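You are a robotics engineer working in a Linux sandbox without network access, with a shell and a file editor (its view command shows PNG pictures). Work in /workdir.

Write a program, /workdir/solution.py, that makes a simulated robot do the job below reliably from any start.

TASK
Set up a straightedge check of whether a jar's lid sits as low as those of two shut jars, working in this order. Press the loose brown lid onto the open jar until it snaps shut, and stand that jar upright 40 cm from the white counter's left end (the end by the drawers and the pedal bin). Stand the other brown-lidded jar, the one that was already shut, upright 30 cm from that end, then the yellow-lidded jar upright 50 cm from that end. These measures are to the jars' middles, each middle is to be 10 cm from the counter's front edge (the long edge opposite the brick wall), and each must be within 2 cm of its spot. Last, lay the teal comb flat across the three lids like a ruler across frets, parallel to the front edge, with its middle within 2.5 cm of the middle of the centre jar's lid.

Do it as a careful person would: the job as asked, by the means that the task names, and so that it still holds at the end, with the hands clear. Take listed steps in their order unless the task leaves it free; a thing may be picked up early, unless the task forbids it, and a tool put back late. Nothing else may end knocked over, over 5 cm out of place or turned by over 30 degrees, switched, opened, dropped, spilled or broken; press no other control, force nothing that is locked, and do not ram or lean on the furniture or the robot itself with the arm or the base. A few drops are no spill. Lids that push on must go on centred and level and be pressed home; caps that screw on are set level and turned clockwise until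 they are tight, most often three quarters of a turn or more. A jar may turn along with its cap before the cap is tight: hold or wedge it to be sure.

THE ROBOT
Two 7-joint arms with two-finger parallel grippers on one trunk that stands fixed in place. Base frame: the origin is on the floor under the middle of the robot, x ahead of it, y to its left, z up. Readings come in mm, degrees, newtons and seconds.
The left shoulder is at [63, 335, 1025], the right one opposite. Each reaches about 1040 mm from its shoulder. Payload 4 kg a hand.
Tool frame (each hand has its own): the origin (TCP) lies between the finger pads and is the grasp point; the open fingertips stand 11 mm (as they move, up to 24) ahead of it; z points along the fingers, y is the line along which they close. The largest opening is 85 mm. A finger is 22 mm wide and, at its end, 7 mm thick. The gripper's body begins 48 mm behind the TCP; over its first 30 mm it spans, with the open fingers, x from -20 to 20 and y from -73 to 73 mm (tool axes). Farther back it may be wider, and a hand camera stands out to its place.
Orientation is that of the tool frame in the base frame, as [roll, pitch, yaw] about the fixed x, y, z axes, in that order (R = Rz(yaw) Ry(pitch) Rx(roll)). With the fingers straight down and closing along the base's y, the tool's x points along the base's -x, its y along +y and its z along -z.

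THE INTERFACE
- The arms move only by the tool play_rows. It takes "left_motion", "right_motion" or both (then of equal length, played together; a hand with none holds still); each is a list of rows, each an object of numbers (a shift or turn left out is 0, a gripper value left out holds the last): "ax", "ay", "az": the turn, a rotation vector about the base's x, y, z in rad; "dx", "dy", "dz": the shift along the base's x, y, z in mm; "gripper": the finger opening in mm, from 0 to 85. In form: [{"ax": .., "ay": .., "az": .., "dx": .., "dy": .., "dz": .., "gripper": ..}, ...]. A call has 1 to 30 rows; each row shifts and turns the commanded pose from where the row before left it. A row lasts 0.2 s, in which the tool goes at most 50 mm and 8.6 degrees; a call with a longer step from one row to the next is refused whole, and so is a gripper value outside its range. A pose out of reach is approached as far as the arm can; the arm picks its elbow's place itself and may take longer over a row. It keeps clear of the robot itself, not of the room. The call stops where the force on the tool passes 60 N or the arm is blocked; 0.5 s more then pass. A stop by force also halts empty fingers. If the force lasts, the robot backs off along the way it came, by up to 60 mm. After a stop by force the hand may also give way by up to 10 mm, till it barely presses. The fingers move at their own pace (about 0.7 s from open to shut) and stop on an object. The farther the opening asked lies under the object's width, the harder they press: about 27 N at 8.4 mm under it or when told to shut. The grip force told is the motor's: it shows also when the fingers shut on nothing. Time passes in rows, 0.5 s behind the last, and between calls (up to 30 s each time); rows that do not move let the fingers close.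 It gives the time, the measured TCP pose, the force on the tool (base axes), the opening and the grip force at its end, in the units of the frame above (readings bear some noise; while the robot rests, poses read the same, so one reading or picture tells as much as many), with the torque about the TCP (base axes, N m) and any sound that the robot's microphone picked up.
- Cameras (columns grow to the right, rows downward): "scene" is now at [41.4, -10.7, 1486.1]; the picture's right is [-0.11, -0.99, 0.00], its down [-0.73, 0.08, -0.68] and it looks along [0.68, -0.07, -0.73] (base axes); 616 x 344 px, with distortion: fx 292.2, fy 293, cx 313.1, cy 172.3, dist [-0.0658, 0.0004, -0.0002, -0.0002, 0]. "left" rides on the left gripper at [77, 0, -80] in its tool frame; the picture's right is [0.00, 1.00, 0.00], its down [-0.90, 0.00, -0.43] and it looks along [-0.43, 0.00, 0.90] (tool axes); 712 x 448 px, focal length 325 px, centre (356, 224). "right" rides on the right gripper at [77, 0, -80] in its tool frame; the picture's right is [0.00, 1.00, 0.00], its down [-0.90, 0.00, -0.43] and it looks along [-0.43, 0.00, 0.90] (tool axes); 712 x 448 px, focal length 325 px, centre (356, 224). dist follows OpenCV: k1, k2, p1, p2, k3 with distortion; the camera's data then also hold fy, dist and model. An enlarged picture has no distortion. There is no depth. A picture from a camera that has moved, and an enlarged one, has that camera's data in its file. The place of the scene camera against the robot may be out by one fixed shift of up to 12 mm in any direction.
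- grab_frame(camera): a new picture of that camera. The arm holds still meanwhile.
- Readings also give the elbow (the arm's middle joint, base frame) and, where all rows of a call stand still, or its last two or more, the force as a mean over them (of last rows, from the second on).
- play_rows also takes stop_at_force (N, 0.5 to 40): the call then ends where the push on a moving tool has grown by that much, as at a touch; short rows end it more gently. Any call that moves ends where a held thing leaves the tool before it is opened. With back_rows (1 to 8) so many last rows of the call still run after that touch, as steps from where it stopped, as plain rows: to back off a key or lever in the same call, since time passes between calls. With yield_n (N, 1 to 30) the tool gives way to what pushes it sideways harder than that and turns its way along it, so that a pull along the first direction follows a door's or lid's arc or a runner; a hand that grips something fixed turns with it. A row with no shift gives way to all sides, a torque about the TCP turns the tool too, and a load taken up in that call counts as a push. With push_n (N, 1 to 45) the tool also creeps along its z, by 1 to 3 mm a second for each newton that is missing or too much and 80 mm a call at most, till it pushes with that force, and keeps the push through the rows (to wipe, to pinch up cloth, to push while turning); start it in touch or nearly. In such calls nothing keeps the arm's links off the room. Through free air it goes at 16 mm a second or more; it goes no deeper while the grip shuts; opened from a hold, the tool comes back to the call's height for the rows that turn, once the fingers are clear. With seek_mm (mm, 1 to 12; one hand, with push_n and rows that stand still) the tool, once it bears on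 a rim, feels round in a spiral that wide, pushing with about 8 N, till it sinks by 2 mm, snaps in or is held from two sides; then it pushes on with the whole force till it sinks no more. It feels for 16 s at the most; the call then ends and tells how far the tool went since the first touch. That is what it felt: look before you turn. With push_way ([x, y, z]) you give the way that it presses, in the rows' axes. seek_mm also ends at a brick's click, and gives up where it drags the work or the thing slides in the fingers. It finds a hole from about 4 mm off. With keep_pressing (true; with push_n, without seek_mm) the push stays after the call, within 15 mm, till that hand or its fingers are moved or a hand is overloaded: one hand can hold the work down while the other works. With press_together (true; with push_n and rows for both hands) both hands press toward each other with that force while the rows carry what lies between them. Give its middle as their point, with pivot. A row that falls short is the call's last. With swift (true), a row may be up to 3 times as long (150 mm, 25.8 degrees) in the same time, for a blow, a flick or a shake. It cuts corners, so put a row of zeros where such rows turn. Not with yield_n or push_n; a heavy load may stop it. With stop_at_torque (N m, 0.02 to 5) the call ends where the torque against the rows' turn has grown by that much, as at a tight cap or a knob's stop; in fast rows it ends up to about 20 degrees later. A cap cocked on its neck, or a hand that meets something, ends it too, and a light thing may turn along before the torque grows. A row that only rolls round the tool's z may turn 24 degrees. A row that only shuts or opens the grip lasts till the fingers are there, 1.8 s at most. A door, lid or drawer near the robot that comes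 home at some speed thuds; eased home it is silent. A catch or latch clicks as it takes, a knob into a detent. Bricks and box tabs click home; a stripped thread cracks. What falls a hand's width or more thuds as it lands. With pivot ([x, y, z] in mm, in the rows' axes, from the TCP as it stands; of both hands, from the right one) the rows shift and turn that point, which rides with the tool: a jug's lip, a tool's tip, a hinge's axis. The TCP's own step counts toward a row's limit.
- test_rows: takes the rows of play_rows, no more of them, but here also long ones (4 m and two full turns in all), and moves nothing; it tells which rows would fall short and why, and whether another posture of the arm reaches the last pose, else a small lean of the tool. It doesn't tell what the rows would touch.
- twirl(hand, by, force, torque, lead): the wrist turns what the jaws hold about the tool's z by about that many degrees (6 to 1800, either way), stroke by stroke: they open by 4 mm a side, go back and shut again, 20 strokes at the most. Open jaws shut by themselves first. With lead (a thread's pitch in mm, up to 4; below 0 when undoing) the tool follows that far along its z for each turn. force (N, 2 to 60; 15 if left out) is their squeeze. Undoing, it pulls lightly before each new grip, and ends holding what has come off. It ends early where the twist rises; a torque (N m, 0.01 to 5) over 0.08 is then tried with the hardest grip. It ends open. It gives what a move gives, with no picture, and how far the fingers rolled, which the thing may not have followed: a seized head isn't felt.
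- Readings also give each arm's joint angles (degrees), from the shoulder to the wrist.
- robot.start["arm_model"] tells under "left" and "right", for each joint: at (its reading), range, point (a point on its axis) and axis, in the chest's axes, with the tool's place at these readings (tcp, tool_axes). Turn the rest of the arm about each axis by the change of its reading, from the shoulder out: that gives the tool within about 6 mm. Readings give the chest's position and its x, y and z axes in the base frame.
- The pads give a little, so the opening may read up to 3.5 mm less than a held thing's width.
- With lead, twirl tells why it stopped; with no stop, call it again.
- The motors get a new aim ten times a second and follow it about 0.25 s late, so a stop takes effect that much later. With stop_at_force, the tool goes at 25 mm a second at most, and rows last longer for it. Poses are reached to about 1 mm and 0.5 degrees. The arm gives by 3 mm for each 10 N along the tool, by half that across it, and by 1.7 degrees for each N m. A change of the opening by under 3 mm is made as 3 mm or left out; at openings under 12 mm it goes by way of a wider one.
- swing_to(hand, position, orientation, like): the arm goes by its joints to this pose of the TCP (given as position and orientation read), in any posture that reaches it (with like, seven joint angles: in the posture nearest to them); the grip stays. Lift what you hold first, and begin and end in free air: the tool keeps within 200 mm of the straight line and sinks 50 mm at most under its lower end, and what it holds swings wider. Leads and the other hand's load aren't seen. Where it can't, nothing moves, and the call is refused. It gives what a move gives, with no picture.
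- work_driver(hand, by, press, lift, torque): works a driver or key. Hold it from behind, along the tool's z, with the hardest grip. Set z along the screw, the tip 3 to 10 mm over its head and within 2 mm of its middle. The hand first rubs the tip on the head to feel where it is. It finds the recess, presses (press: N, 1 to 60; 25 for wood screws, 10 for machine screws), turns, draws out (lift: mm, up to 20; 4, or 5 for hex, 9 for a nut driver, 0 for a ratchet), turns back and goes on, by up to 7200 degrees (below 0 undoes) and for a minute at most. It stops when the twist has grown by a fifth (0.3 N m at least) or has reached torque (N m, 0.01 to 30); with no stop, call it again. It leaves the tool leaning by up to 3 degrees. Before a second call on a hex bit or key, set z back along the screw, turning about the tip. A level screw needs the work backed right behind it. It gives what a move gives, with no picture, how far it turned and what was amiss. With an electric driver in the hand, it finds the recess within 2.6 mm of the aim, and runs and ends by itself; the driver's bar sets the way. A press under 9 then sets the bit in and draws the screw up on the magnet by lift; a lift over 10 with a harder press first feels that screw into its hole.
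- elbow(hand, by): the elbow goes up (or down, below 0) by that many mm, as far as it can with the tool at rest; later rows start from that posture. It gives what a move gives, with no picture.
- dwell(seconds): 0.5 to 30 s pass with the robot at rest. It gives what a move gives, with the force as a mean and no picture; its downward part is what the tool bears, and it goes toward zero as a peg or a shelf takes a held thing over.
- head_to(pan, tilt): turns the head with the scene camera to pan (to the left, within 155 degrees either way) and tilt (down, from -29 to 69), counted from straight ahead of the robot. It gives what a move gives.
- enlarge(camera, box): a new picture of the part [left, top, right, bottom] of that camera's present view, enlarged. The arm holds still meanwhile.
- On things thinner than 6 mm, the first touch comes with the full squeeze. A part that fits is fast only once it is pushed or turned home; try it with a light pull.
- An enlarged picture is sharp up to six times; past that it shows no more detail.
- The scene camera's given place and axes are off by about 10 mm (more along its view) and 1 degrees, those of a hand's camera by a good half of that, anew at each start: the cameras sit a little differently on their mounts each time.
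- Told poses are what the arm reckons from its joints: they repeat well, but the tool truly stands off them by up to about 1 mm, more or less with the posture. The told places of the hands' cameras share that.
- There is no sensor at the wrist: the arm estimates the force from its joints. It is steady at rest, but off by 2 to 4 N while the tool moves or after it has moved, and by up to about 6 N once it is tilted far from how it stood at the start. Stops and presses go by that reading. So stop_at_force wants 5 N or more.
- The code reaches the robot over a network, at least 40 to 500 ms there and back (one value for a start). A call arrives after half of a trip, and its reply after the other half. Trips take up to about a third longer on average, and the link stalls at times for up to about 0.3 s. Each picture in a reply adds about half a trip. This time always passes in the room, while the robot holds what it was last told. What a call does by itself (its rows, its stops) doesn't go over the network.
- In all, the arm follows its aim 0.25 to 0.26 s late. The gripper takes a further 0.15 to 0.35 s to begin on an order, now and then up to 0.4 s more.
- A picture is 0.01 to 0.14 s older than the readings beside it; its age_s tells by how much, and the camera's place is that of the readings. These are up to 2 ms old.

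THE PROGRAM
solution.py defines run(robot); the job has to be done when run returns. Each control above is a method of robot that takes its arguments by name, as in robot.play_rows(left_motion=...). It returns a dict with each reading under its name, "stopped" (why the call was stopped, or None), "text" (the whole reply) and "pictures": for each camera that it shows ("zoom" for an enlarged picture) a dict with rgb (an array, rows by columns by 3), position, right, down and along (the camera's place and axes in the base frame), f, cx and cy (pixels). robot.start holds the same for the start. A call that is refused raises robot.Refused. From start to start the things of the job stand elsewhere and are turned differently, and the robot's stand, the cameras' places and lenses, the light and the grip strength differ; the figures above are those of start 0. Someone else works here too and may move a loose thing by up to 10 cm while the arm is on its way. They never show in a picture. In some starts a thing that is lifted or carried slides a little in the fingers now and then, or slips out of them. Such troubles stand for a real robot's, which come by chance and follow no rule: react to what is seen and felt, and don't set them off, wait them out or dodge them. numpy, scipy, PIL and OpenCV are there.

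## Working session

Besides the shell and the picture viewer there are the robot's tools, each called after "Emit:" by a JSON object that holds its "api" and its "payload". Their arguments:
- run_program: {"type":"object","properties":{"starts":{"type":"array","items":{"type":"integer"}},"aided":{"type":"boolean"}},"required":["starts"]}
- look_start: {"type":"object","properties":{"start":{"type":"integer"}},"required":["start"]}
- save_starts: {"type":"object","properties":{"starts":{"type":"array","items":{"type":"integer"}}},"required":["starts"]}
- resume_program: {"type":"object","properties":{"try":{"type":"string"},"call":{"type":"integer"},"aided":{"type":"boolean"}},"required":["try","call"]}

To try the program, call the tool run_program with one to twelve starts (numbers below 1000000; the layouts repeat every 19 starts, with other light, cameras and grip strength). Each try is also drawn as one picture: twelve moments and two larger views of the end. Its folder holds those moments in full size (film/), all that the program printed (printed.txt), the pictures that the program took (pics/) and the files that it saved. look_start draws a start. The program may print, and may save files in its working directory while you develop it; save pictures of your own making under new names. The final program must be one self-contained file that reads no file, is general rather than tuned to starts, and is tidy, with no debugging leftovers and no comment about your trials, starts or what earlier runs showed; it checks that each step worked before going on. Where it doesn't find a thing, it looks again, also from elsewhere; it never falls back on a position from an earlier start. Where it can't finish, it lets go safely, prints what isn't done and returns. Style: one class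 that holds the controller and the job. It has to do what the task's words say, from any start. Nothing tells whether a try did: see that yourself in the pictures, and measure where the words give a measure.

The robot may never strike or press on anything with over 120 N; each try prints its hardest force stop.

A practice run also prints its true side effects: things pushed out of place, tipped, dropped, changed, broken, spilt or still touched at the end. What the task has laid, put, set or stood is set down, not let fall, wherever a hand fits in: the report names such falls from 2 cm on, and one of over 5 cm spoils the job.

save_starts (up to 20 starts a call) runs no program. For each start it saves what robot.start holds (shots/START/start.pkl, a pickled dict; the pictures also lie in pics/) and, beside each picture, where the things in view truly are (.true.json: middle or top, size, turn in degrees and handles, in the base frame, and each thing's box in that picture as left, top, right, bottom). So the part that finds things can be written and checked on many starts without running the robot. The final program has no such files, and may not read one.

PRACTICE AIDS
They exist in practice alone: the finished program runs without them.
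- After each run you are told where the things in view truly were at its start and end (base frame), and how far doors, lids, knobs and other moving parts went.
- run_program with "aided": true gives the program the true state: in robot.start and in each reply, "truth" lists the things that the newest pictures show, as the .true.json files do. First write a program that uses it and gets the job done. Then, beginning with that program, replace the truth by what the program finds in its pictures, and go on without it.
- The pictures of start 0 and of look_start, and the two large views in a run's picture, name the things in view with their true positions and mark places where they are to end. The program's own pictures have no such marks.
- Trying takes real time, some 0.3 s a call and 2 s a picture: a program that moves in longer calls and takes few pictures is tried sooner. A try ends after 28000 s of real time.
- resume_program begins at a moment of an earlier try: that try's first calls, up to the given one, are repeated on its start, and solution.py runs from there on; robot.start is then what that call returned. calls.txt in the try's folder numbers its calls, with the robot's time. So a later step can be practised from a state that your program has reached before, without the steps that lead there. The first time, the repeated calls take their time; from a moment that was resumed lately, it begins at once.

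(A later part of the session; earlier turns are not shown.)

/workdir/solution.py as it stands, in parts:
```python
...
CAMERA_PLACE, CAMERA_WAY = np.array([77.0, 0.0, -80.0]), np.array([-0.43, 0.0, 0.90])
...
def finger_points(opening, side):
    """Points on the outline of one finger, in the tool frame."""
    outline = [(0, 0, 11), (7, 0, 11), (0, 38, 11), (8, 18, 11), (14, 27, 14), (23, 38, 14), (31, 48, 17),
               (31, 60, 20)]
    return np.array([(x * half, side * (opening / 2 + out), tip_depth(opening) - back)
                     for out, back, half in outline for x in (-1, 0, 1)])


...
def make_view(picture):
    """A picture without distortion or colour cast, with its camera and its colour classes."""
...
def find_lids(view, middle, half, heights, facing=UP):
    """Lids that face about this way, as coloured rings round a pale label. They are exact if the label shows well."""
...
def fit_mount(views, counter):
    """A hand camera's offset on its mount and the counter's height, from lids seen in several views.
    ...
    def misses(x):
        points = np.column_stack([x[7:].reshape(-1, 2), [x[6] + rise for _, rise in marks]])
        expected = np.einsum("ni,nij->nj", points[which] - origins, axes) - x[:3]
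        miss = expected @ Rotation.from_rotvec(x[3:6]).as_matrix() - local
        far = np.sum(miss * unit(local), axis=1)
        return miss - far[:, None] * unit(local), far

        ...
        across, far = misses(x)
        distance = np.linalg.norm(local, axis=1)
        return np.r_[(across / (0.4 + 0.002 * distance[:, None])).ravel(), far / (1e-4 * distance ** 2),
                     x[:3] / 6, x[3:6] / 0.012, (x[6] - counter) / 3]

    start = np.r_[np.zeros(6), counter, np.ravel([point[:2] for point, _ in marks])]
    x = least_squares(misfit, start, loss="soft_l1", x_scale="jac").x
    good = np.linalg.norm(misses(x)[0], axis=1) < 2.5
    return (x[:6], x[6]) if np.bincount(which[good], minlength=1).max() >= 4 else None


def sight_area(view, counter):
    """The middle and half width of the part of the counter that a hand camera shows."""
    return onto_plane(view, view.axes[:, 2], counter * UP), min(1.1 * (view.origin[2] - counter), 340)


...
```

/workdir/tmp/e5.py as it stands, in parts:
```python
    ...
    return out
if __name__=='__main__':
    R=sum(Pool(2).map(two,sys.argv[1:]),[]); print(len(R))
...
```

Emit:
{"api": "run_program", "payload": {"starts": [149,150,151,152,153,154,155,156,157,158,159,160]}}

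```text
start 149: the program ran to its end; ended at 360 s after 228 calls; force stops 0; side effects: none; picture: runs/029_start149/film.png
truly, at the start (base frame, mm): body butter jar middle [424.0, 116.0, 925.0], turned 54.0 degrees; counter front strip top [559.0, -21.0, 900.0], turned -45.0 degrees; body butter jar middle [629.0, -191.0, 925.0], turned -45.0 degrees; clay mask jar middle [714.0, -92.0, 925.0], turned -45.0 degrees; comb middle [601.0, 50.0, 902.0], turned -45.0 degrees; lid middle [332.0, 191.0, 905.0], turned -45.0 degrees; kitchen scale tare button middle [491.0, 279.0, 919.0], slid to -0.0 (shut 0.0, open 2.0); kitchen scale middle [513.0, 379.0, 909.0], turned -45.0 degrees; hand mirror middle [636.0, 276.0, 906.0], turned 48.0 degrees; lid middle [629.0, -191.0, 948.0], turned -45.0 degrees; lid middle [714.0, -92.0, 948.0], turned -45.0 degrees; spray bottle trigger middle [638.0, 576.0, 1125.0], turned to -0.0 degrees (shut 0.0, open 20.0)
truly, at the end (base frame, mm): body butter jar middle [529.0, -37.0, 925.0], turned 61.0 degrees; body butter jar middle [459.0, 34.0, 925.0], turned -45.0 degrees; clay mask jar middle [601.0, -108.0, 925.0], turned -44.0 degrees; comb middle [529.0, -38.0, 955.0], turned -45.0 degrees; lid middle [529.0, -37.0, 948.0], turned -45.0 degrees; kitchen scale middle [513.0, 379.0, 909.0], turned -45.0 degrees; kitchen scale tare button middle [491.0, 279.0, 919.0], slid to -0.0 (shut 0.0, open 2.0); spray bottle trigger middle [638.0, 576.0, 1125.0], turned to -0.0 degrees (shut 0.0, open 20.0); spray bottle middle [668.0, 555.0, 1035.0], turned -35.0 degrees
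truly, parts that move: kitchen scale tare button slides from 0 (shut) to 2 (open) mm: -0 at the start, -0 to -0 on the way, -0 at the end; spray bottle trigger turns from 0 (shut) to 20 (open) degrees: -0 at the start, -0 to -0 on the way, -0 at the end; outlet switch turns from -12 (shut) to 12 (open) degrees: -12 at the start, -12 to -12 on the way, -12 at the end; second drawer slides from 0 (shut) to 485 (open) mm: 0 at the start, 0 to 0 on the way, 0 at the end
Shutting the open jar.
Shutting the open jar.
Standing the centre jar.
Standing the brown jar.
Standing the yellow jar.
Laying the comb.
Done: the lid is shut, the three jars stand in their row and the comb lies across them.

start 150: the program ran to its end; ended at 301 s after 177 calls; force stops 0; side effects: none; picture: runs/029_start150/film.png
truly, at the start (base frame, mm): body butter jar middle [368.0, 85.0, 925.0], turned -45.0 degrees; counter front strip top [523.0, -57.0, 900.0], turned -45.0 degrees; body butter jar middle [594.0, -226.0, 925.0], turned -45.0 degrees; clay mask jar middle [679.0, -127.0, 925.0], turned -45.0 degrees; comb middle [547.0, 24.0, 902.0], turned -45.0 degrees; lid middle [297.0, 156.0, 905.0], turned -45.0 degrees; kitchen scale tare button middle [455.0, 243.0, 919.0], slid to -0.0 (shut 0.0, open 2.0); lid middle [594.0, -226.0, 948.0], turned -45.0 degrees; kitchen scale middle [477.0, 343.0, 909.0], turned -45.0 degrees; hand mirror middle [601.0, 241.0, 906.0], turned 48.0 degrees; lid middle [679.0, -127.0, 948.0], turned -45.0 degrees; spray bottle trigger middle [603.0, 541.0, 1125.0], turned to -0.0 degrees (shut 0.0, open 20.0); spray bottle middle [633.0, 520.0, 1035.0], turned -35.0 degrees
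truly, at the end (base frame, mm): body butter jar middle [493.0, -73.0, 925.0], turned -45.0 degrees; body butter jar middle [422.0, -1.0, 925.0], turned -45.0 degrees; clay mask jar middle [565.0, -143.0, 925.0], turned -45.0 degrees; comb middle [493.0, -73.0, 955.0], turned -45.0 degrees; lid middle [493.0, -73.0, 948.0], turned -45.0 degrees; kitchen scale middle [477.0, 343.0, 909.0], turned -45.0 degrees; spray bottle trigger middle [603.0, 541.0, 1125.0], turned to -0.0 degrees (shut 0.0, open 20.0); kitchen scale tare button middle [455.0, 243.0, 919.0], slid to -0.0 (shut 0.0, open 2.0); spray bottle middle [633.0, 520.0, 1035.0], turned -35.0 degrees
truly, parts that move: kitchen scale tare button slides from 0 (shut) to 2 (open) mm: -0 at the start, -0 to -0 on the way, -0 at the end; spray bottle trigger turns from 0 (shut) to 20 (open) degrees: -0 at the start, -0 to -0 on the way, -0 at the end; outlet switch turns from -12 (shut) to 12 (open) degrees: -12 at the start, -12 to -12 on the way, -12 at the end
Shutting the open jar.
Standing the centre jar.
Standing the brown jar.
Standing the yellow jar.
Laying the comb.
Done: the lid is shut, the three jars stand in their row and the comb lies across them.

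start 151: the program ran to its end; ended at 230 s after 160 calls; force stops 0; side effects: none; picture: runs/029_start151/film.png
truly, at the start (base frame, mm): body butter jar middle [368.0, 85.0, 925.0], turned -45.0 degrees; counter front strip top [523.0, -56.0, 900.0], turned -45.0 degrees; body butter jar middle [594.0, -226.0, 925.0], turned -45.0 degrees; clay mask jar middle [679.0, -127.0, 925.0], turned -45.0 degrees; comb middle [563.0, 17.0, 902.0], turned -45.0 degrees; lid middle [297.0, 156.0, 905.0], turned -45.0 degrees; lid middle [594.0, -226.0, 948.0], turned -45.0 degrees; kitchen scale tare button middle [455.0, 243.0, 919.0], slid to -0.0 (shut 0.0, open 2.0); lid middle [679.0, -127.0, 948.0], turned -45.0 degrees; kitchen scale middle [477.0, 343.0, 909.0], turned -45.0 degrees; hand mirror middle [601.0, 241.0, 906.0], turned 48.0 degrees
truly, at the end (base frame, mm): body butter jar middle [494.0, -71.0, 925.0], turned -47.0 degrees; body butter jar middle [425.0, -1.0, 925.0], turned -45.0 degrees; clay mask jar middle [566.0, -142.0, 925.0], turned -45.0 degrees; comb middle [494.0, -72.0, 955.0], turned -45.0 degrees; lid middle [494.0, -71.0, 948.0], turned -47.0 degrees; kitchen scale middle [477.0, 343.0, 909.0], turned -45.0 degrees; spray bottle trigger middle [603.0, 541.0, 1125.0], turned to -0.0 degrees (shut 0.0, open 20.0); kitchen scale tare button middle [455.0, 243.0, 919.0], slid to -0.0 (shut 0.0, open 2.0); spray bottle middle [633.0, 520.0, 1035.0], turned -35.0 degrees
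truly, parts that move: kitchen scale tare button slides from 0 (shut) to 2 (open) mm: -0 at the start, -0 to -0 on the way, -0 at the end; spray bottle trigger turns from 0 (shut) to 20 (open) degrees: -0 at the start, -0 to -0 on the way, -0 at the end; outlet switch turns from -12 (shut) to 12 (open) degrees: -12 at the start, -12 to -12 on the way, -12 at the end
Shutting the open jar.
Standing the centre jar.
Standing the brown jar.
Standing the yellow jar.
Laying the comb.
Done: the lid is shut, the three jars stand in their row and the comb lies across them.

start 152: the program ran to its end; ended at 254 s after 146 calls; force stops 0; side effects: none; picture: runs/029_start152/film.png
truly, at the start (base frame, mm): body butter jar middle [446.0, 95.0, 925.0], turned 80.0 degrees; counter front strip top [594.0, -57.0, 900.0], turned -45.0 degrees; body butter jar middle [665.0, -226.0, 925.0], turned -45.0 degrees; clay mask jar middle [750.0, -127.0, 925.0], turned -45.0 degrees; comb middle [636.0, 28.0, 902.0], turned -45.0 degrees; lid middle [368.0, 156.0, 905.0], turned -45.0 degrees; kitchen scale tare button middle [526.0, 243.0, 919.0], slid to -0.0 (shut 0.0, open 2.0); kitchen scale middle [548.0, 343.0, 909.0], turned -45.0 degrees; hand mirror middle [672.0, 241.0, 906.0], turned 48.0 degrees; lid middle [665.0, -226.0, 948.0], turned -45.0 degrees; spray bottle trigger middle [674.0, 541.0, 1125.0], turned to -0.0 degrees (shut 0.0, open 20.0)
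truly, at the end (base frame, mm): body butter jar middle [565.0, -73.0, 925.0], turned 81.0 degrees; body butter jar middle [493.0, 0.0, 925.0], turned -45.0 degrees; clay mask jar middle [635.0, -141.0, 925.0], turned -45.0 degrees; comb middle [566.0, -74.0, 955.0], turned -45.0 degrees; lid middle [565.0, -73.0, 948.0], turned -45.0 degrees; kitchen scale middle [548.0, 343.0, 909.0], turned -45.0 degrees; kitchen scale tare button middle [526.0, 243.0, 919.0], slid to -0.0 (shut 0.0, open 2.0); spray bottle trigger middle [674.0, 541.0, 1125.0], turned to -0.0 degrees (shut 0.0, open 20.0)
truly, parts that move: kitchen scale tare button slides from 0 (shut) to 2 (open) mm: -0 at the start, -0 to -0 on the way, -0 at the end; spray bottle trigger turns from 0 (shut) to 20 (open) degrees: -0 at the start, -0 to -0 on the way, -0 at the end; outlet switch turns from -12 (shut) to 12 (open) degrees: -12 at the start, -12 to -12 on the way, -12 at the end; second drawer slides from 0 (shut) to 485 (open) mm: 0 at the start, 0 to 0 on the way, 0 at the end
Shutting the open jar.
Standing the centre jar.
Standing the brown jar.
Standing the yellow jar.
Laying the comb.
Done: the lid is shut, the three jars stand in their row and the comb lies across them.

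start 153: the program ran to its end; ended at 226 s after 147 calls; force stops 0; side effects: none; picture: runs/029_start153/film.png
truly, at the start (base frame, mm): body butter jar middle [438.0, 85.0, 925.0], turned -45.0 degrees; counter front strip top [594.0, -56.0, 900.0], turned -45.0 degrees; body butter jar middle [665.0, -226.0, 925.0], turned -45.0 degrees; clay mask jar middle [750.0, -127.0, 925.0], turned -45.0 degrees; comb middle [642.0, 12.0, 902.0], turned -45.0 degrees; lid middle [368.0, 156.0, 905.0], turned -45.0 degrees; kitchen scale tare button middle [526.0, 243.0, 919.0], slid to -0.0 (shut 0.0, open 2.0); kitchen scale middle [548.0, 343.0, 909.0], turned -45.0 degrees; hand mirror middle [672.0, 241.0, 906.0], turned 48.0 degrees; lid middle [665.0, -226.0, 948.0], turned -45.0 degrees
truly, at the end (base frame, mm): body butter jar middle [566.0, -72.0, 925.0], turned -45.0 degrees; body butter jar middle [493.0, -1.0, 925.0], turned -45.0 degrees; clay mask jar middle [635.0, -142.0, 925.0], turned -45.0 degrees; comb middle [567.0, -72.0, 955.0], turned -44.0 degrees; lid middle [566.0, -72.0, 948.0], turned -45.0 degrees; kitchen scale middle [548.0, 343.0, 909.0], turned -45.0 degrees; kitchen scale tare button middle [526.0, 243.0, 919.0], slid to -0.0 (shut 0.0, open 2.0); spray bottle trigger middle [673.0, 541.0, 1125.0], turned to -0.0 degrees (shut 0.0, open 20.0)
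truly, parts that move: kitchen scale tare button slides from 0 (shut) to 2 (open) mm: -0 at the start, -0 to -0 on the way, -0 at the end; spray bottle trigger turns from 0 (shut) to 20 (open) degrees: -0 at the start, -0 to -0 on the way, -0 at the end; outlet switch turns from -12 (shut) to 12 (open) degrees: -12 at the start, -12 to -12 on the way, -12 at the end; second drawer slides from 0 (shut) to 485 (open) mm: 0 at the start, 0 to 0 on the way, 0 at the end
Shutting the open jar.
Standing the centre jar.
Standing the brown jar.
Standing the yellow jar.
Laying the comb.
Done: the lid is shut, the three jars stand in their row and the comb lies across them.

start 154: the program ran to its end; ended at 207 s after 157 calls; force stops 0; side effects: none; picture: runs/029_start154/film.png
truly, at the start (base frame, mm): body butter jar middle [438.0, 85.0, 925.0], turned -45.0 degrees; counter front strip top [594.0, -57.0, 900.0], turned -45.0 degrees; body butter jar middle [665.0, -226.0, 925.0], turned -45.0 degrees; clay mask jar middle [750.0, -127.0, 925.0], turned -45.0 degrees; comb middle [659.0, 25.0, 902.0], turned -45.0 degrees; lid middle [368.0, 156.0, 905.0], turned -45.0 degrees; kitchen scale tare button middle [526.0, 243.0, 919.0], slid to -0.0 (shut 0.0, open 2.0); kitchen scale middle [548.0, 343.0, 909.0], turned -45.0 degrees; hand mirror middle [672.0, 241.0, 906.0], turned 48.0 degrees; lid middle [665.0, -226.0, 948.0], turned -45.0 degrees; lid middle [750.0, -127.0, 948.0], turned -45.0 degrees
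truly, at the end (base frame, mm): body butter jar middle [564.0, -73.0, 925.0], turned -44.0 degrees; body butter jar middle [493.0, -2.0, 925.0], turned -45.0 degrees; clay mask jar middle [635.0, -141.0, 925.0], turned -45.0 degrees; comb middle [565.0, -75.0, 955.0], turned -45.0 degrees; lid middle [564.0, -73.0, 948.0], turned -44.0 degrees; kitchen scale middle [548.0, 343.0, 909.0], turned -45.0 degrees; kitchen scale tare button middle [526.0, 243.0, 919.0], slid to -0.0 (shut 0.0, open 2.0); spray bottle trigger middle [674.0, 541.0, 1125.0], turned to -0.0 degrees (shut 0.0, open 20.0)
truly, parts that move: kitchen scale tare button slides from 0 (shut) to 2 (open) mm: -0 at the start, -0 to -0 on the way, -0 at the end; spray bottle trigger turns from 0 (shut) to 20 (open) degrees: -0 at the start, -0 to -0 on the way, -0 at the end; outlet switch turns from -12 (shut) to 12 (open) degrees: -12 at the start, -12 to -12 on the way, -12 at the end; second drawer slides from 0 (shut) to 485 (open) mm: 0 at the start, 0 to 0 on the way, 0 at the end
Shutting the open jar.
Standing the centre jar.
Standing the brown jar.
Standing the yellow jar.
Laying the comb.
Done: the lid is shut, the three jars stand in their row and the comb lies across them.

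start 155: the program ran to its end; ended at 206 s after 146 calls; force stops 0; side effects: none; picture: runs/029_start155/film.png
truly, at the start (base frame, mm): body butter jar middle [476.0, 66.0, 925.0], turned 123.0 degrees; counter front strip top [629.0, -92.0, 900.0], turned -45.0 degrees; body butter jar middle [700.0, -261.0, 925.0], turned -45.0 degrees; clay mask jar middle [785.0, -162.0, 925.0], turned -45.0 degrees; comb middle [672.0, -7.0, 902.0], turned -45.0 degrees; lid middle [403.0, 120.0, 905.0], turned -45.0 degrees; kitchen scale tare button middle [561.0, 208.0, 919.0], slid to -0.0 (shut 0.0, open 2.0); kitchen scale middle [583.0, 308.0, 909.0], turned -45.0 degrees
truly, at the end (base frame, mm): body butter jar middle [601.0, -108.0, 925.0], turned 123.0 degrees; body butter jar middle [529.0, -37.0, 925.0], turned -45.0 degrees; clay mask jar middle [672.0, -178.0, 925.0], turned -45.0 degrees; comb middle [602.0, -107.0, 955.0], turned -45.0 degrees; lid middle [601.0, -108.0, 948.0], turned -45.0 degrees; kitchen scale middle [583.0, 308.0, 909.0], turned -45.0 degrees; spray bottle trigger middle [709.0, 506.0, 1125.0], turned to -0.0 degrees (shut 0.0, open 20.0)
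truly, parts that move: kitchen scale tare button slides from 0 (shut) to 2 (open) mm: -0 at the start, -0 to -0 on the way, -0 at the end; spray bottle trigger turns from 0 (shut) to 20 (open) degrees: -0 at the start, -0 to -0 on the way, -0 at the end; outlet switch turns from -12 (shut) to 12 (open) degrees: -12 at the start, -12 to -12 on the way, -12 at the end; top drawer slides from 0 (shut) to 485 (open) mm: -0 at the start, -0 to -0 on the way, -0 at the end; second drawer slides from 0 (shut) to 485 (open) mm: 0 at the start, 0 to 0 on the way, 0 at the end
Shutting the open jar.
Standing the centre jar.
Standing the brown jar.
Standing the yellow jar.
Laying the comb.
Done: the lid is shut, the three jars stand in their row and the comb lies across them.

start 156: the program ran to its end; ended at 220 s after 147 calls; force stops 0; side effects: none; picture: runs/029_start156/film.png
truly, at the start (base frame, mm): body butter jar middle [474.0, 120.0, 925.0], turned -45.0 degrees; counter front strip top [629.0, -21.0, 900.0], turned -45.0 degrees; body butter jar middle [700.0, -191.0, 925.0], turned -45.0 degrees; clay mask jar middle [785.0, -92.0, 925.0], turned -45.0 degrees; comb middle [665.0, 75.0, 902.0], turned -45.0 degrees; lid middle [403.0, 191.0, 905.0], turned -45.0 degrees; kitchen scale tare button middle [561.0, 279.0, 919.0], slid to -0.0 (shut 0.0, open 2.0); kitchen scale middle [583.0, 378.0, 909.0], turned -45.0 degrees; lid middle [700.0, -191.0, 948.0], turned -45.0 degrees; hand mirror middle [707.0, 276.0, 906.0], turned 48.0 degrees
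truly, at the end (base frame, mm): body butter jar middle [601.0, -37.0, 925.0], turned -44.0 degrees; body butter jar middle [530.0, 34.0, 925.0], turned -45.0 degrees; clay mask jar middle [670.0, -107.0, 925.0], turned -45.0 degrees; comb middle [603.0, -37.0, 955.0], turned -45.0 degrees; lid middle [601.0, -37.0, 948.0], turned -44.0 degrees; kitchen scale middle [583.0, 378.0, 909.0], turned -45.0 degrees; kitchen scale tare button middle [561.0, 279.0, 919.0], slid to -0.0 (shut 0.0, open 2.0); spray bottle trigger middle [709.0, 576.0, 1125.0], turned to -0.0 degrees (shut 0.0, open 20.0)
truly, parts that move: kitchen scale tare button slides from 0 (shut) to 2 (open) mm: -0 at the start, -0 to -0 on the way, -0 at the end; spray bottle trigger turns from 0 (shut) to 20 (open) degrees: -0 at the start, -0 to -0 on the way, -0 at the end; second drawer slides from 0 (shut) to 485 (open) mm: 0 at the start, 0 to 0 on the way, 0 at the end
Shutting the open jar.
Standing the centre jar.
Standing the brown jar.
Standing the yellow jar.
Laying the comb.
Done: the lid is shut, the three jars stand in their row and the comb lies across them.

start 157: the program ran to its end; ended at 225 s after 163 calls; force stops 0; side effects: none; picture: runs/029_start157/film.png
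truly, at the start (base frame, mm): body butter jar middle [403.0, 120.0, 925.0], turned -45.0 degrees; counter front strip top [559.0, -21.0, 900.0], turned -45.0 degrees; body butter jar middle [629.0, -191.0, 925.0], turned -45.0 degrees; clay mask jar middle [714.0, -92.0, 925.0], turned -45.0 degrees; comb middle [616.0, 52.0, 902.0], turned -45.0 degrees; lid middle [332.0, 191.0, 905.0], turned -45.0 degrees; kitchen scale tare button middle [491.0, 279.0, 919.0], slid to -0.0 (shut 0.0, open 2.0); kitchen scale middle [513.0, 379.0, 909.0], turned -45.0 degrees; lid middle [629.0, -191.0, 948.0], turned -45.0 degrees; hand mirror middle [636.0, 276.0, 906.0], turned 48.0 degrees; lid middle [714.0, -92.0, 948.0], turned -45.0 degrees; spray bottle trigger middle [638.0, 576.0, 1125.0], turned to -0.0 degrees (shut 0.0, open 20.0); spray bottle middle [668.0, 555.0, 1035.0], turned -35.0 degrees
truly, at the end (base frame, mm): body butter jar middle [532.0, -35.0, 925.0], turned -45.0 degrees; body butter jar middle [461.0, 35.0, 925.0], turned -43.0 degrees; clay mask jar middle [602.0, -107.0, 925.0], turned -45.0 degrees; comb middle [534.0, -34.0, 955.0], turned -45.0 degrees; lid middle [532.0, -35.0, 948.0], turned -45.0 degrees; kitchen scale middle [513.0, 379.0, 909.0], turned -45.0 degrees; kitchen scale tare button middle [491.0, 279.0, 919.0], slid to -0.0 (shut 0.0, open 2.0); spray bottle trigger middle [638.0, 576.0, 1125.0], turned to -0.0 degrees (shut 0.0, open 20.0); spray bottle middle [668.0, 555.0, 1035.0], turned -35.0 degrees
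truly, parts that move: kitchen scale tare button slides from 0 (shut) to 2 (open) mm: -0 at the start, -0 to -0 on the way, -0 at the end; spray bottle trigger turns from 0 (shut) to 20 (open) degrees: -0 at the start, -0 to -0 on the way, -0 at the end; outlet switch turns from -12 (shut) to 12 (open) degrees: -12 at the start, -12 to -12 on the way, -12 at the end; second drawer slides from 0 (shut) to 485 (open) mm: 0 at the start, 0 to 0 on the way, 0 at the end
Shutting the open jar.
Standing the centre jar.
Standing the brown jar.
Standing the yellow jar.
Laying the comb.
Done: the lid is shut, the three jars stand in their row and the comb lies across them.

start 158: the program ran to its end; ended at 194 s after 147 calls; force stops 0; side effects: none; picture: runs/029_start158/film.png
truly, at the start (base frame, mm): body butter jar middle [443.0, 103.0, 925.0], turned 132.0 degrees; counter front strip top [594.0, -57.0, 900.0], turned -45.0 degrees; body butter jar middle [665.0, -226.0, 925.0], turned -45.0 degrees; clay mask jar middle [750.0, -127.0, 925.0], turned -45.0 degrees; comb middle [640.0, 46.0, 902.0], turned -45.0 degrees; lid middle [368.0, 156.0, 905.0], turned -45.0 degrees; kitchen scale tare button middle [526.0, 243.0, 919.0], slid to -0.0 (shut 0.0, open 2.0); kitchen scale middle [548.0, 343.0, 909.0], turned -45.0 degrees; lid middle [665.0, -226.0, 948.0], turned -45.0 degrees
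truly, at the end (base frame, mm): body butter jar middle [566.0, -72.0, 925.0], turned 134.0 degrees; body butter jar middle [495.0, -1.0, 925.0], turned -45.0 degrees; clay mask jar middle [637.0, -143.0, 925.0], turned -45.0 degrees; comb middle [567.0, -73.0, 955.0], turned -45.0 degrees; lid middle [566.0, -72.0, 948.0], turned -44.0 degrees; kitchen scale middle [548.0, 343.0, 909.0], turned -45.0 degrees; kitchen scale tare button middle [526.0, 243.0, 919.0], slid to -0.0 (shut 0.0, open 2.0); spray bottle trigger middle [674.0, 541.0, 1125.0], turned to -0.0 degrees (shut 0.0, open 20.0)
truly, parts that move: kitchen scale tare button slides from 0 (shut) to 2 (open) mm: -0 at the start, -0 to -0 on the way, -0 at the end; spray bottle trigger turns from 0 (shut) to 20 (open) degrees: -0 at the start, -0 to -0 on the way, -0 at the end; outlet switch turns from -12 (shut) to 12 (open) degrees: -12 at the start, -12 to -12 on the way, -12 at the end; second drawer slides from 0 (shut) to 485 (open) mm: 0 at the start, 0 to 0 on the way, 0 at the end
Shutting the open jar.
Standing the centre jar.
Standing the brown jar.
Standing the yellow jar.
Laying the comb.
Done: the lid is shut, the three jars stand in their row and the comb lies across them.

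start 159: the program ran to its end; ended at 270 s after 169 calls; force stops 0; side effects: none; picture: runs/029_start159/film.png
truly, at the start (base frame, mm): body butter jar middle [457.0, 76.0, 925.0], turned 75.0 degrees; counter front strip top [594.0, -57.0, 900.0], turned -45.0 degrees; body butter jar middle [665.0, -226.0, 925.0], turned -45.0 degrees; clay mask jar middle [750.0, -127.0, 925.0], turned -45.0 degrees; comb middle [636.0, 28.0, 902.0], turned -45.0 degrees; lid middle [368.0, 156.0, 905.0], turned -45.0 degrees; kitchen scale tare button middle [526.0, 243.0, 919.0], slid to -0.0 (shut 0.0, open 2.0); kitchen scale middle [548.0, 343.0, 909.0], turned -45.0 degrees; hand mirror middle [672.0, 241.0, 906.0], turned 48.0 degrees; lid middle [665.0, -226.0, 948.0], turned -45.0 degrees; spray bottle trigger middle [674.0, 541.0, 1125.0], turned to -0.0 degrees (shut 0.0, open 20.0)
truly, at the end (base frame, mm): body butter jar middle [566.0, -73.0, 925.0], turned 75.0 degrees; body butter jar middle [494.0, -1.0, 925.0], turned -45.0 degrees; clay mask jar middle [636.0, -143.0, 925.0], turned -45.0 degrees; comb middle [566.0, -72.0, 955.0], turned -45.0 degrees; lid middle [566.0, -73.0, 948.0], turned -42.0 degrees; kitchen scale middle [548.0, 343.0, 909.0], turned -45.0 degrees; kitchen scale tare button middle [526.0, 243.0, 919.0], slid to -0.0 (shut 0.0, open 2.0); spray bottle trigger middle [674.0, 541.0, 1125.0], turned to -0.0 degrees (shut 0.0, open 20.0)
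truly, parts that move: kitchen scale tare button slides from 0 (shut) to 2 (open) mm: -0 at the start, -0 to -0 on the way, -0 at the end; spray bottle trigger turns from 0 (shut) to 20 (open) degrees: -0 at the start, -0 to -0 on the way, -0 at the end; outlet switch turns from -12 (shut) to 12 (open) degrees: -12 at the start, -12 to -12 on the way, -12 at the end; second drawer slides from 0 (shut) to 485 (open) mm: 0 at the start, 0 to 0 on the way, 0 at the end
Shutting the open jar.
Standing the centre jar.
Standing the brown jar.
Standing the yellow jar.
Laying the comb.
The hold was lost.
Laying the comb.
Done: the lid is shut, the three jars stand in their row and the comb lies across them.

start 160: the program ran to its end; ended at 204 s after 146 calls; force stops 0; side effects: none; picture: runs/029_start160/film.png
truly, at the start (base frame, mm): body butter jar middle [474.0, 49.0, 925.0], turned -45.0 degrees; counter front strip top [629.0, -92.0, 900.0], turned -45.0 degrees; body butter jar middle [700.0, -262.0, 925.0], turned -45.0 degrees; clay mask jar middle [785.0, -163.0, 925.0], turned -45.0 degrees; comb middle [666.0, 11.0, 902.0], turned -45.0 degrees; lid middle [403.0, 120.0, 905.0], turned -45.0 degrees; kitchen scale tare button middle [561.0, 208.0, 919.0], slid to -0.0 (shut 0.0, open 2.0); lid middle [700.0, -262.0, 948.0], turned -45.0 degrees; kitchen scale middle [583.0, 308.0, 909.0], turned -45.0 degrees
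truly, at the end (base frame, mm): body butter jar middle [600.0, -107.0, 925.0], turned -45.0 degrees; body butter jar middle [529.0, -38.0, 925.0], turned -45.0 degrees; clay mask jar middle [671.0, -178.0, 925.0], turned -45.0 degrees; comb middle [601.0, -106.0, 955.0], turned -45.0 degrees; lid middle [600.0, -107.0, 948.0], turned -45.0 degrees; kitchen scale middle [583.0, 308.0, 909.0], turned -45.0 degrees; spray bottle trigger middle [709.0, 505.0, 1125.0], turned to -0.0 degrees (shut 0.0, open 20.0)
truly, parts that move: kitchen scale tare button slides from 0 (shut) to 2 (open) mm: -0 at the start, -0 to -0 on the way, -0 at the end; spray bottle trigger turns from 0 (shut) to 20 (open) degrees: -0 at the start, -0 to -0 on the way, -0 at the end; outlet switch turns from -12 (shut) to 12 (open) degrees: -12 at the start, -12 to -12 on the way, -12 at the end; top drawer slides from 0 (shut) to 485 (open) mm: -0 at the start, -0 to -0 on the way, -0 at the end; second drawer slides from 0 (shut) to 485 (open) mm: 0 at the start, 0 to 0 on the way, 0 at the end
Shutting the open jar.
Standing the centre jar.
Standing the brown jar.
Standing the yellow jar.
Laying the comb.
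Done: the lid is shut, the three jars stand in their row and the comb lies across them.
```

```bash
cd /workdir && python3 - <<'E'
import json,glob,cv2,numpy as np
fs=sorted(glob.glob('runs/029_start149/pics/*.json'),key=lambda f:int(f.split('/')[-1].split('_')[0]))
sel=[]
for f in fs:
    d=json.load(open(f))
    n=int(f.split('/')[-1].split('_')[0])
    if 50<n<200: print(f.split('/')[-1], [round(x,1) for x in d['position']], [round(x,2) for x in d['along']]); sel.append(f)
ims=[]
for f in sel[:24]:
    im=cv2.imread(f.replace('.json','.png')); cv2.putText(im,f.split('/')[-1][:-5],(10,40),0,1.3,(0,0,255),3); ims.append(cv2.resize(im,(400,252)))
while len(ims)%4: ims.append(ims[0]*0)
cv2.imwrite('tmp/redo.png',np.vstack([np.hstack(ims[i:i+4]) for i in range(0,len(ims),4)]))
E
sed -n 45,150p runs/029_start149/calls.txt | sed 's/ s play_rows//; s/ s grab_frame/ PIC/' | tr '\n' ';'
```

```text
052_left.json [366.4, 82.5, 1096.6] [-0.17, 0.21, -0.96]
054_left.json [389.6, 88.1, 1084.0] [0.13, 0.41, -0.9]
057_left.json [466.7, 129.2, 1207.4] [-0.05, 0.03, -1.0]
059_left.json [678.7, -97.8, 1208.0] [-0.05, 0.03, -1.0]
062_left.json [453.0, 214.3, 1083.9] [-0.26, -0.34, -0.9]
064_left.json [411.4, 217.7, 1114.3] [0.25, -0.01, -0.97]
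071_left.json [366.9, 84.2, 1096.6] [-0.17, 0.21, -0.96]
073_left.json [390.9, 90.4, 1084.5] [0.12, 0.41, -0.9]
078_right.json [333.4, 270.0, 1087.8] [-0.0, -0.43, -0.9]
082_right.json [333.4, 269.3, 990.2] [-0.0, -0.43, -0.9]
086_right.json [331.9, 270.0, 1006.4] [0.0, -0.43, -0.9]
089_right.json [424.4, 134.8, 1059.8] [0.0, -0.43, -0.9]
091_right.json [423.5, 197.1, 1058.9] [0.0, -0.43, -0.9]
100_right.json [423.9, 133.7, 1059.9] [-0.0, -0.42, -0.91]
102_right.json [427.1, 201.3, 1059.3] [-0.0, -0.42, -0.91]
110_right.json [426.8, 138.9, 1059.9] [0.0, -0.43, -0.91]
112_right.json [429.6, 205.7, 1060.0] [0.0, -0.42, -0.91]
120_right.json [430.4, 143.9, 1058.7] [0.0, -0.43, -0.9]
122_right.json [432.2, 212.0, 1058.9] [0.0, -0.43, -0.9]
136_right.json [340.5, 208.6, 1168.0] [-0.03, -0.05, -1.0]
138_right.json [449.7, 154.0, 1168.3] [-0.04, -0.05, -1.0]
142_right.json [398.6, 232.9, 1084.4] [-0.37, -0.21, -0.9]
147_right.json [399.3, 232.9, 995.5] [-0.37, -0.21, -0.9]
150_right.json [399.8, 233.4, 1013.2] [-0.37, -0.21, -0.9]
153_right.json [452.5, 148.3, 1056.5] [-0.37, -0.21, -0.9]
155_right.json [505.3, 179.7, 1055.8] [-0.37, -0.21, -0.9]
171_right.json [453.7, 159.4, 1168.1] [-0.04, -0.05, -1.0]
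174_right.json [498.1, 201.0, 1084.5] [-0.31, -0.3, -0.9]
177_right.json [498.9, 200.6, 1029.1] [-0.31, -0.3, -0.9]
180_right.json [498.6, 200.9, 1047.9] [-0.31, -0.3, -0.9]
184_right.json [585.3, 17.6, 1047.9] [-0.31, -0.3, -0.9]
191_right.json [545.0, -27.4, 1168.8] [-0.05, -0.04, -1.0]
195_right.json [708.2, -190.1, 1084.2] [-0.43, 0.0, -0.9]
198_right.json [708.0, -189.6, 1029.0] [-0.43, 0.0, -0.9]
45 86.7 PIC;46 89.9;47 90.1 PIC;48 94.9;49 95.1 PIC;50 98.3;51 98.5 PIC;52 101.3;53 103.9;54 110.5 s swing_to;55 113.0;56 113.3 PIC;57 115.9;58 116.1 PIC;59 127.3;60 131.9;61 132.1 s test_rows;62 132.3 PIC;63 134.3;64 139.0;65 139.2 PIC;66 141.1;67 142.2;68 142.4 PIC;69 144.0;70 146.1;71 146.3 PIC;72 148.1;73 148.4 PIC;74 149.8;75 151.3;76 153.2;77 156.3;78 157.2;79 158.5;80 158.7 PIC;81 160.7;82 161.0 PIC;83 162.4;84 163.9;85 165.8;86 168.9;87 169.8;88 171.1;89 171.3 PIC;90 173.1;91 173.3 PIC;92 174.8;93 176.3;94 178.2;95 181.3;96 182.2;97 183.5;98 183.7 PIC;99 185.8;100 186.0 PIC;101 187.6;102 189.1;103 191.0;104 194.3;105 195.4;106 197.1;107 200.8;108 203.6;109 204.9;110 206.6;111 208.7;112 208.9 PIC;113 211.2;114 211.4 PIC;115 214.6;116 214.8 s test_rows;117 215.0 PIC;118 216.7;119 221.7;120 222.6;121 222.8 PIC;122 224.5;123 225.6;124 225.8 PIC;125 227.2;126 228.9;127 229.1 PIC;128 230.9;129 231.1 PIC;130 232.6;131 234.1;132 236.0;133 239.1;134 241.0;135 242.1;136 243.0;137 243.9;138 245.0;139 246.5;140 247.8;141 248.9;142 250.9;143 251.1 PIC;144 253.5;145 253.7 s test_rows;146 253.8 PIC;147 255.0;148 257.9;149 258.1 PIC;150 259.8;
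```

View /workdir/tmp/redo.png

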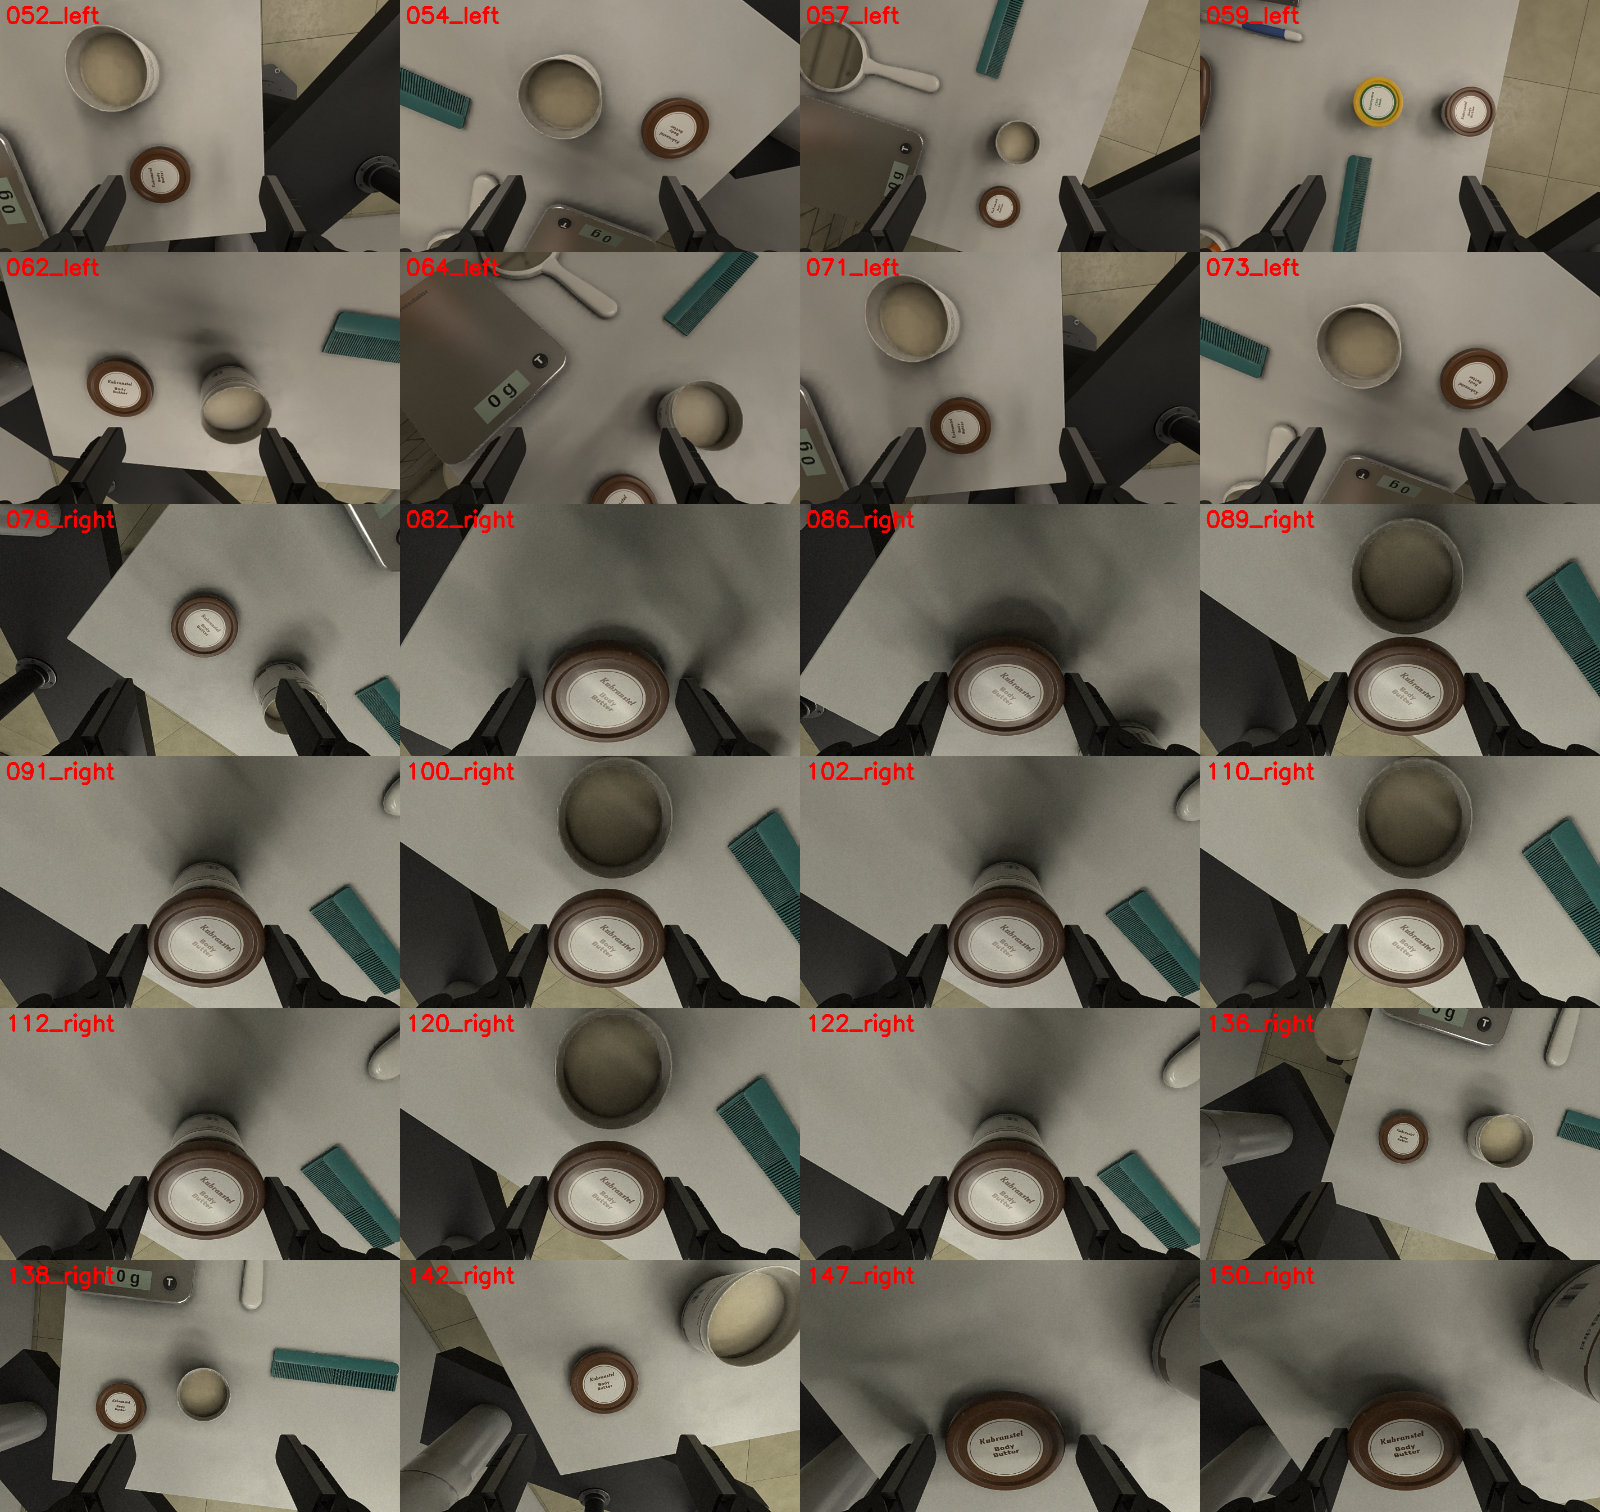

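```bash
cd /workdir && cat > tmp/t149.py <<'E'
import sys,json,cv2,numpy as np,glob
sys.path.insert(0,'/workdir')
from solution import *
from multiprocessing import Pool
def V(f):
    d=json.load(open(f)); d['rgb']=cv2.imread(f.replace('.json','.png'))[...,::-1]
    v=make_view(d)
    fingers=np.zeros(v.seen.shape,np.uint8)
    A=np.array([[0,1,0],[-.9,0,-.43],[-.43,0,.9]]).T
    for side in (-1,1):
        loc=(finger_points(85,side)-CAMERA_PLACE)@A
        px=v.centre+v.focal*loc[:,:2]/np.maximum(loc[:,2:],1e-3)
        cv2.fillConvexPoly(fingers,cv2.convexHull(px.astype(np.int32)),1)
    v.seen&=cv2.dilate(fingers,np.ones((45,45)))==0
    return v
def one(D):
    fr=sorted(glob.glob(D+'/pics/*_right.json'))[1:]; fl=sorted(glob.glob(D+'/pics/*_left.json'))[1:]
    n=lambda f:int(f.split('/')[-1].split('_')[0])
    fr=[f for f in fr if n(f)<n(fl[0])]
    r=fit_mount([V(f) for f in fr],900.)
    l=fit_mount([V(f) for f in fl[:6]],r[1]); k=6
    if l is None: l=fit_mount([V(f) for f in fl[:12]],r[1]); k=12
    return D[5:],len(fr),round(r[1],1),k,l and round(l[1],1)
if __name__=='__main__':
  with Pool(4) as p:
    for r in p.map(one,sorted(glob.glob('runs/02[89]_*'))): print(*r)
E
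python3 tmp/t149.py
```

```text
028_start137 6 900.1 6 900.0
028_start138 6 900.4 12 899.9
028_start139 6 899.2 6 900.4
028_start140 6 899.2 6 899.7
028_start141 6 900.4 6 899.8
028_start142 6 899.5 6 899.7
028_start143 6 899.3 6 900.6
028_start144 6 899.6 6 900.0
028_start145 6 899.7 6 898.7
028_start146 6 899.7 6 901.4
028_start147 6 899.1 6 898.7
028_start148 6 900.5 6 900.4
029_start149 6 900.6 12 None
029_start150 6 899.2 12 900.0
029_start151 6 901.0 12 901.5
029_start152 6 899.8 6 899.2
029_start153 6 899.4 6 899.4
029_start154 6 898.8 6 900.1
029_start155 6 899.3 6 900.1
029_start156 6 899.5 6 898.7
029_start157 6 899.0 12 898.2
029_start158 6 899.9 6 898.9
029_start159 6 899.8 6 900.6
029_start160 6 899.2 6 900.0
```

```bash
cd /workdir && cat > tmp/t149b.py <<'E'
import sys; sys.path.insert(0,'/workdir/tmp'); sys.path.insert(0,'/workdir')
from t149 import *
import solution,inspect
src=inspect.getsource(fit_mount).replace("    return (x[:6]","    print(list(zip(numbers.tolist(),which.tolist(),np.round(np.linalg.norm(misses(x)[0],axis=1),1).tolist(),np.round(misses(x)[1],1).tolist())),np.round(x,3))\n    return (x[:6]")
exec(src,solution.__dict__)
for D in ('runs/029_start149','runs/029_start157'):
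  fl=sorted(glob.glob(D+'/pics/*_left.json'))[1:]
  print([f[-13:-10] for f in fl])
  Vs=[V(f) for f in fl[:12]]
  for v in Vs: print([(l.kind[0],np.round(l.top,1).tolist(),l.exact) for l in find_lids(v,*sight_area(v,900.6),(910,953.6))])
  solution.fit_mount(Vs[:6],900.6); solution.fit_mount(Vs,900.6)
ims=[]
for f in sorted(glob.glob('runs/029_start149/pics/*_left.png'))[1:13]:
    im=cv2.imread(f); cv2.putText(im,f.split('/')[-1][:-4],(10,40),0,1.3,(0,0,255),3); ims.append(cv2.resize(im,(400,252)))
cv2.imwrite('tmp/redo.png',np.vstack([np.hstack(ims[i:i+4]) for i in range(0,len(ims),4)]))
E
python3 tmp/t149b.py
```

```text
['027', '029', '032', '034', '037', '039', '042', '044', '047', '049', '052', '054', '057', '059', '062', '064', '071', '073', '241', '245', '248', '251', '259', '261']
[]
[('b', [329.6, 200.0, 911.0], True)]
[('b', [324.0, 189.3, 911.6], False)]
[]
[('b', [333.1, 199.7, 911.5], False)]
[('b', [339.9, 196.7, 912.5], True)]
[('b', [329.1, 199.8, 911.4], True)]
[('y', [711.9, -83.4, 952.8], True), ('b', [626.2, -182.5, 952.9], True)]
[('b', [324.7, 189.1, 911.8], False)]
[]
[('b', [333.0, 200.3, 911.7], False)]
[('b', [339.5, 196.7, 912.7], False)]
[(1, 0, 0.2, 0.3), (5, 0, 0.1, 0.1)] [ 3.95600e+00 -5.61900e+00 -3.74000e-01  7.00000e-03  3.00000e-03
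  1.00000e-03  9.00553e+02  3.33629e+02  1.91939e+02]
[(1, 0, 0.2, 0.5), (5, 0, 0.1, 0.3), (6, 0, 0.2, 0.6), (7, 1, 0.0, -0.5), (7, 2, 0.0, -0.2)] [ 4.13500e+00 -5.54400e+00 -5.57000e-01  7.00000e-03  3.00000e-03
  0.00000e+00  9.00536e+02  3.33394e+02  1.91984e+02  7.15055e+02
 -9.14870e+01  6.29404e+02 -1.90578e+02]
['027', '029', '032', '034', '037', '039', '042', '044', '047', '049', '052', '054', '169', '173', '176', '180', '187', '189']
[]
[('b', [325.6, 187.6, 899.7], True)]
[('b', [332.2, 183.1, 901.5], True)]
[]
[('b', [324.0, 192.2, 900.9], False)]
[('b', [326.6, 199.9, 901.5], False)]
[('b', [326.1, 186.9, 900.0], True)]
[('b', [622.2, -195.4, 943.1], True), ('y', [707.7, -95.5, 945.7], True)]
[('b', [332.3, 183.6, 901.6], True)]
[]
[('b', [324.0, 191.9, 901.3], True)]
[('b', [326.4, 199.7, 901.7], False)]
[(1, 0, 0.1, -2.6), (2, 0, 0.1, -1.9)] [-4.69400e+00 -1.82700e+00 -7.09900e+00  3.00000e-03 -5.00000e-03
 -1.00000e-03  8.99240e+02  3.32172e+02  1.91066e+02]
[(1, 0, 0.1, -1.4), (2, 0, 0.3, -0.9), (6, 0, 0.1, -1.1), (7, 1, 0.0, -2.0), (7, 2, 0.0, 1.4), (8, 0, 0.2, -0.7), (10, 0, 0.1, -0.1)] [-5.35600e+00 -2.00800e+00 -8.32000e+00  1.00000e-03 -3.00000e-03
  0.00000e+00  8.99464e+02  3.31588e+02  1.91777e+02  6.28446e+02
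 -1.90771e+02  7.13491e+02 -9.18490e+01]
```

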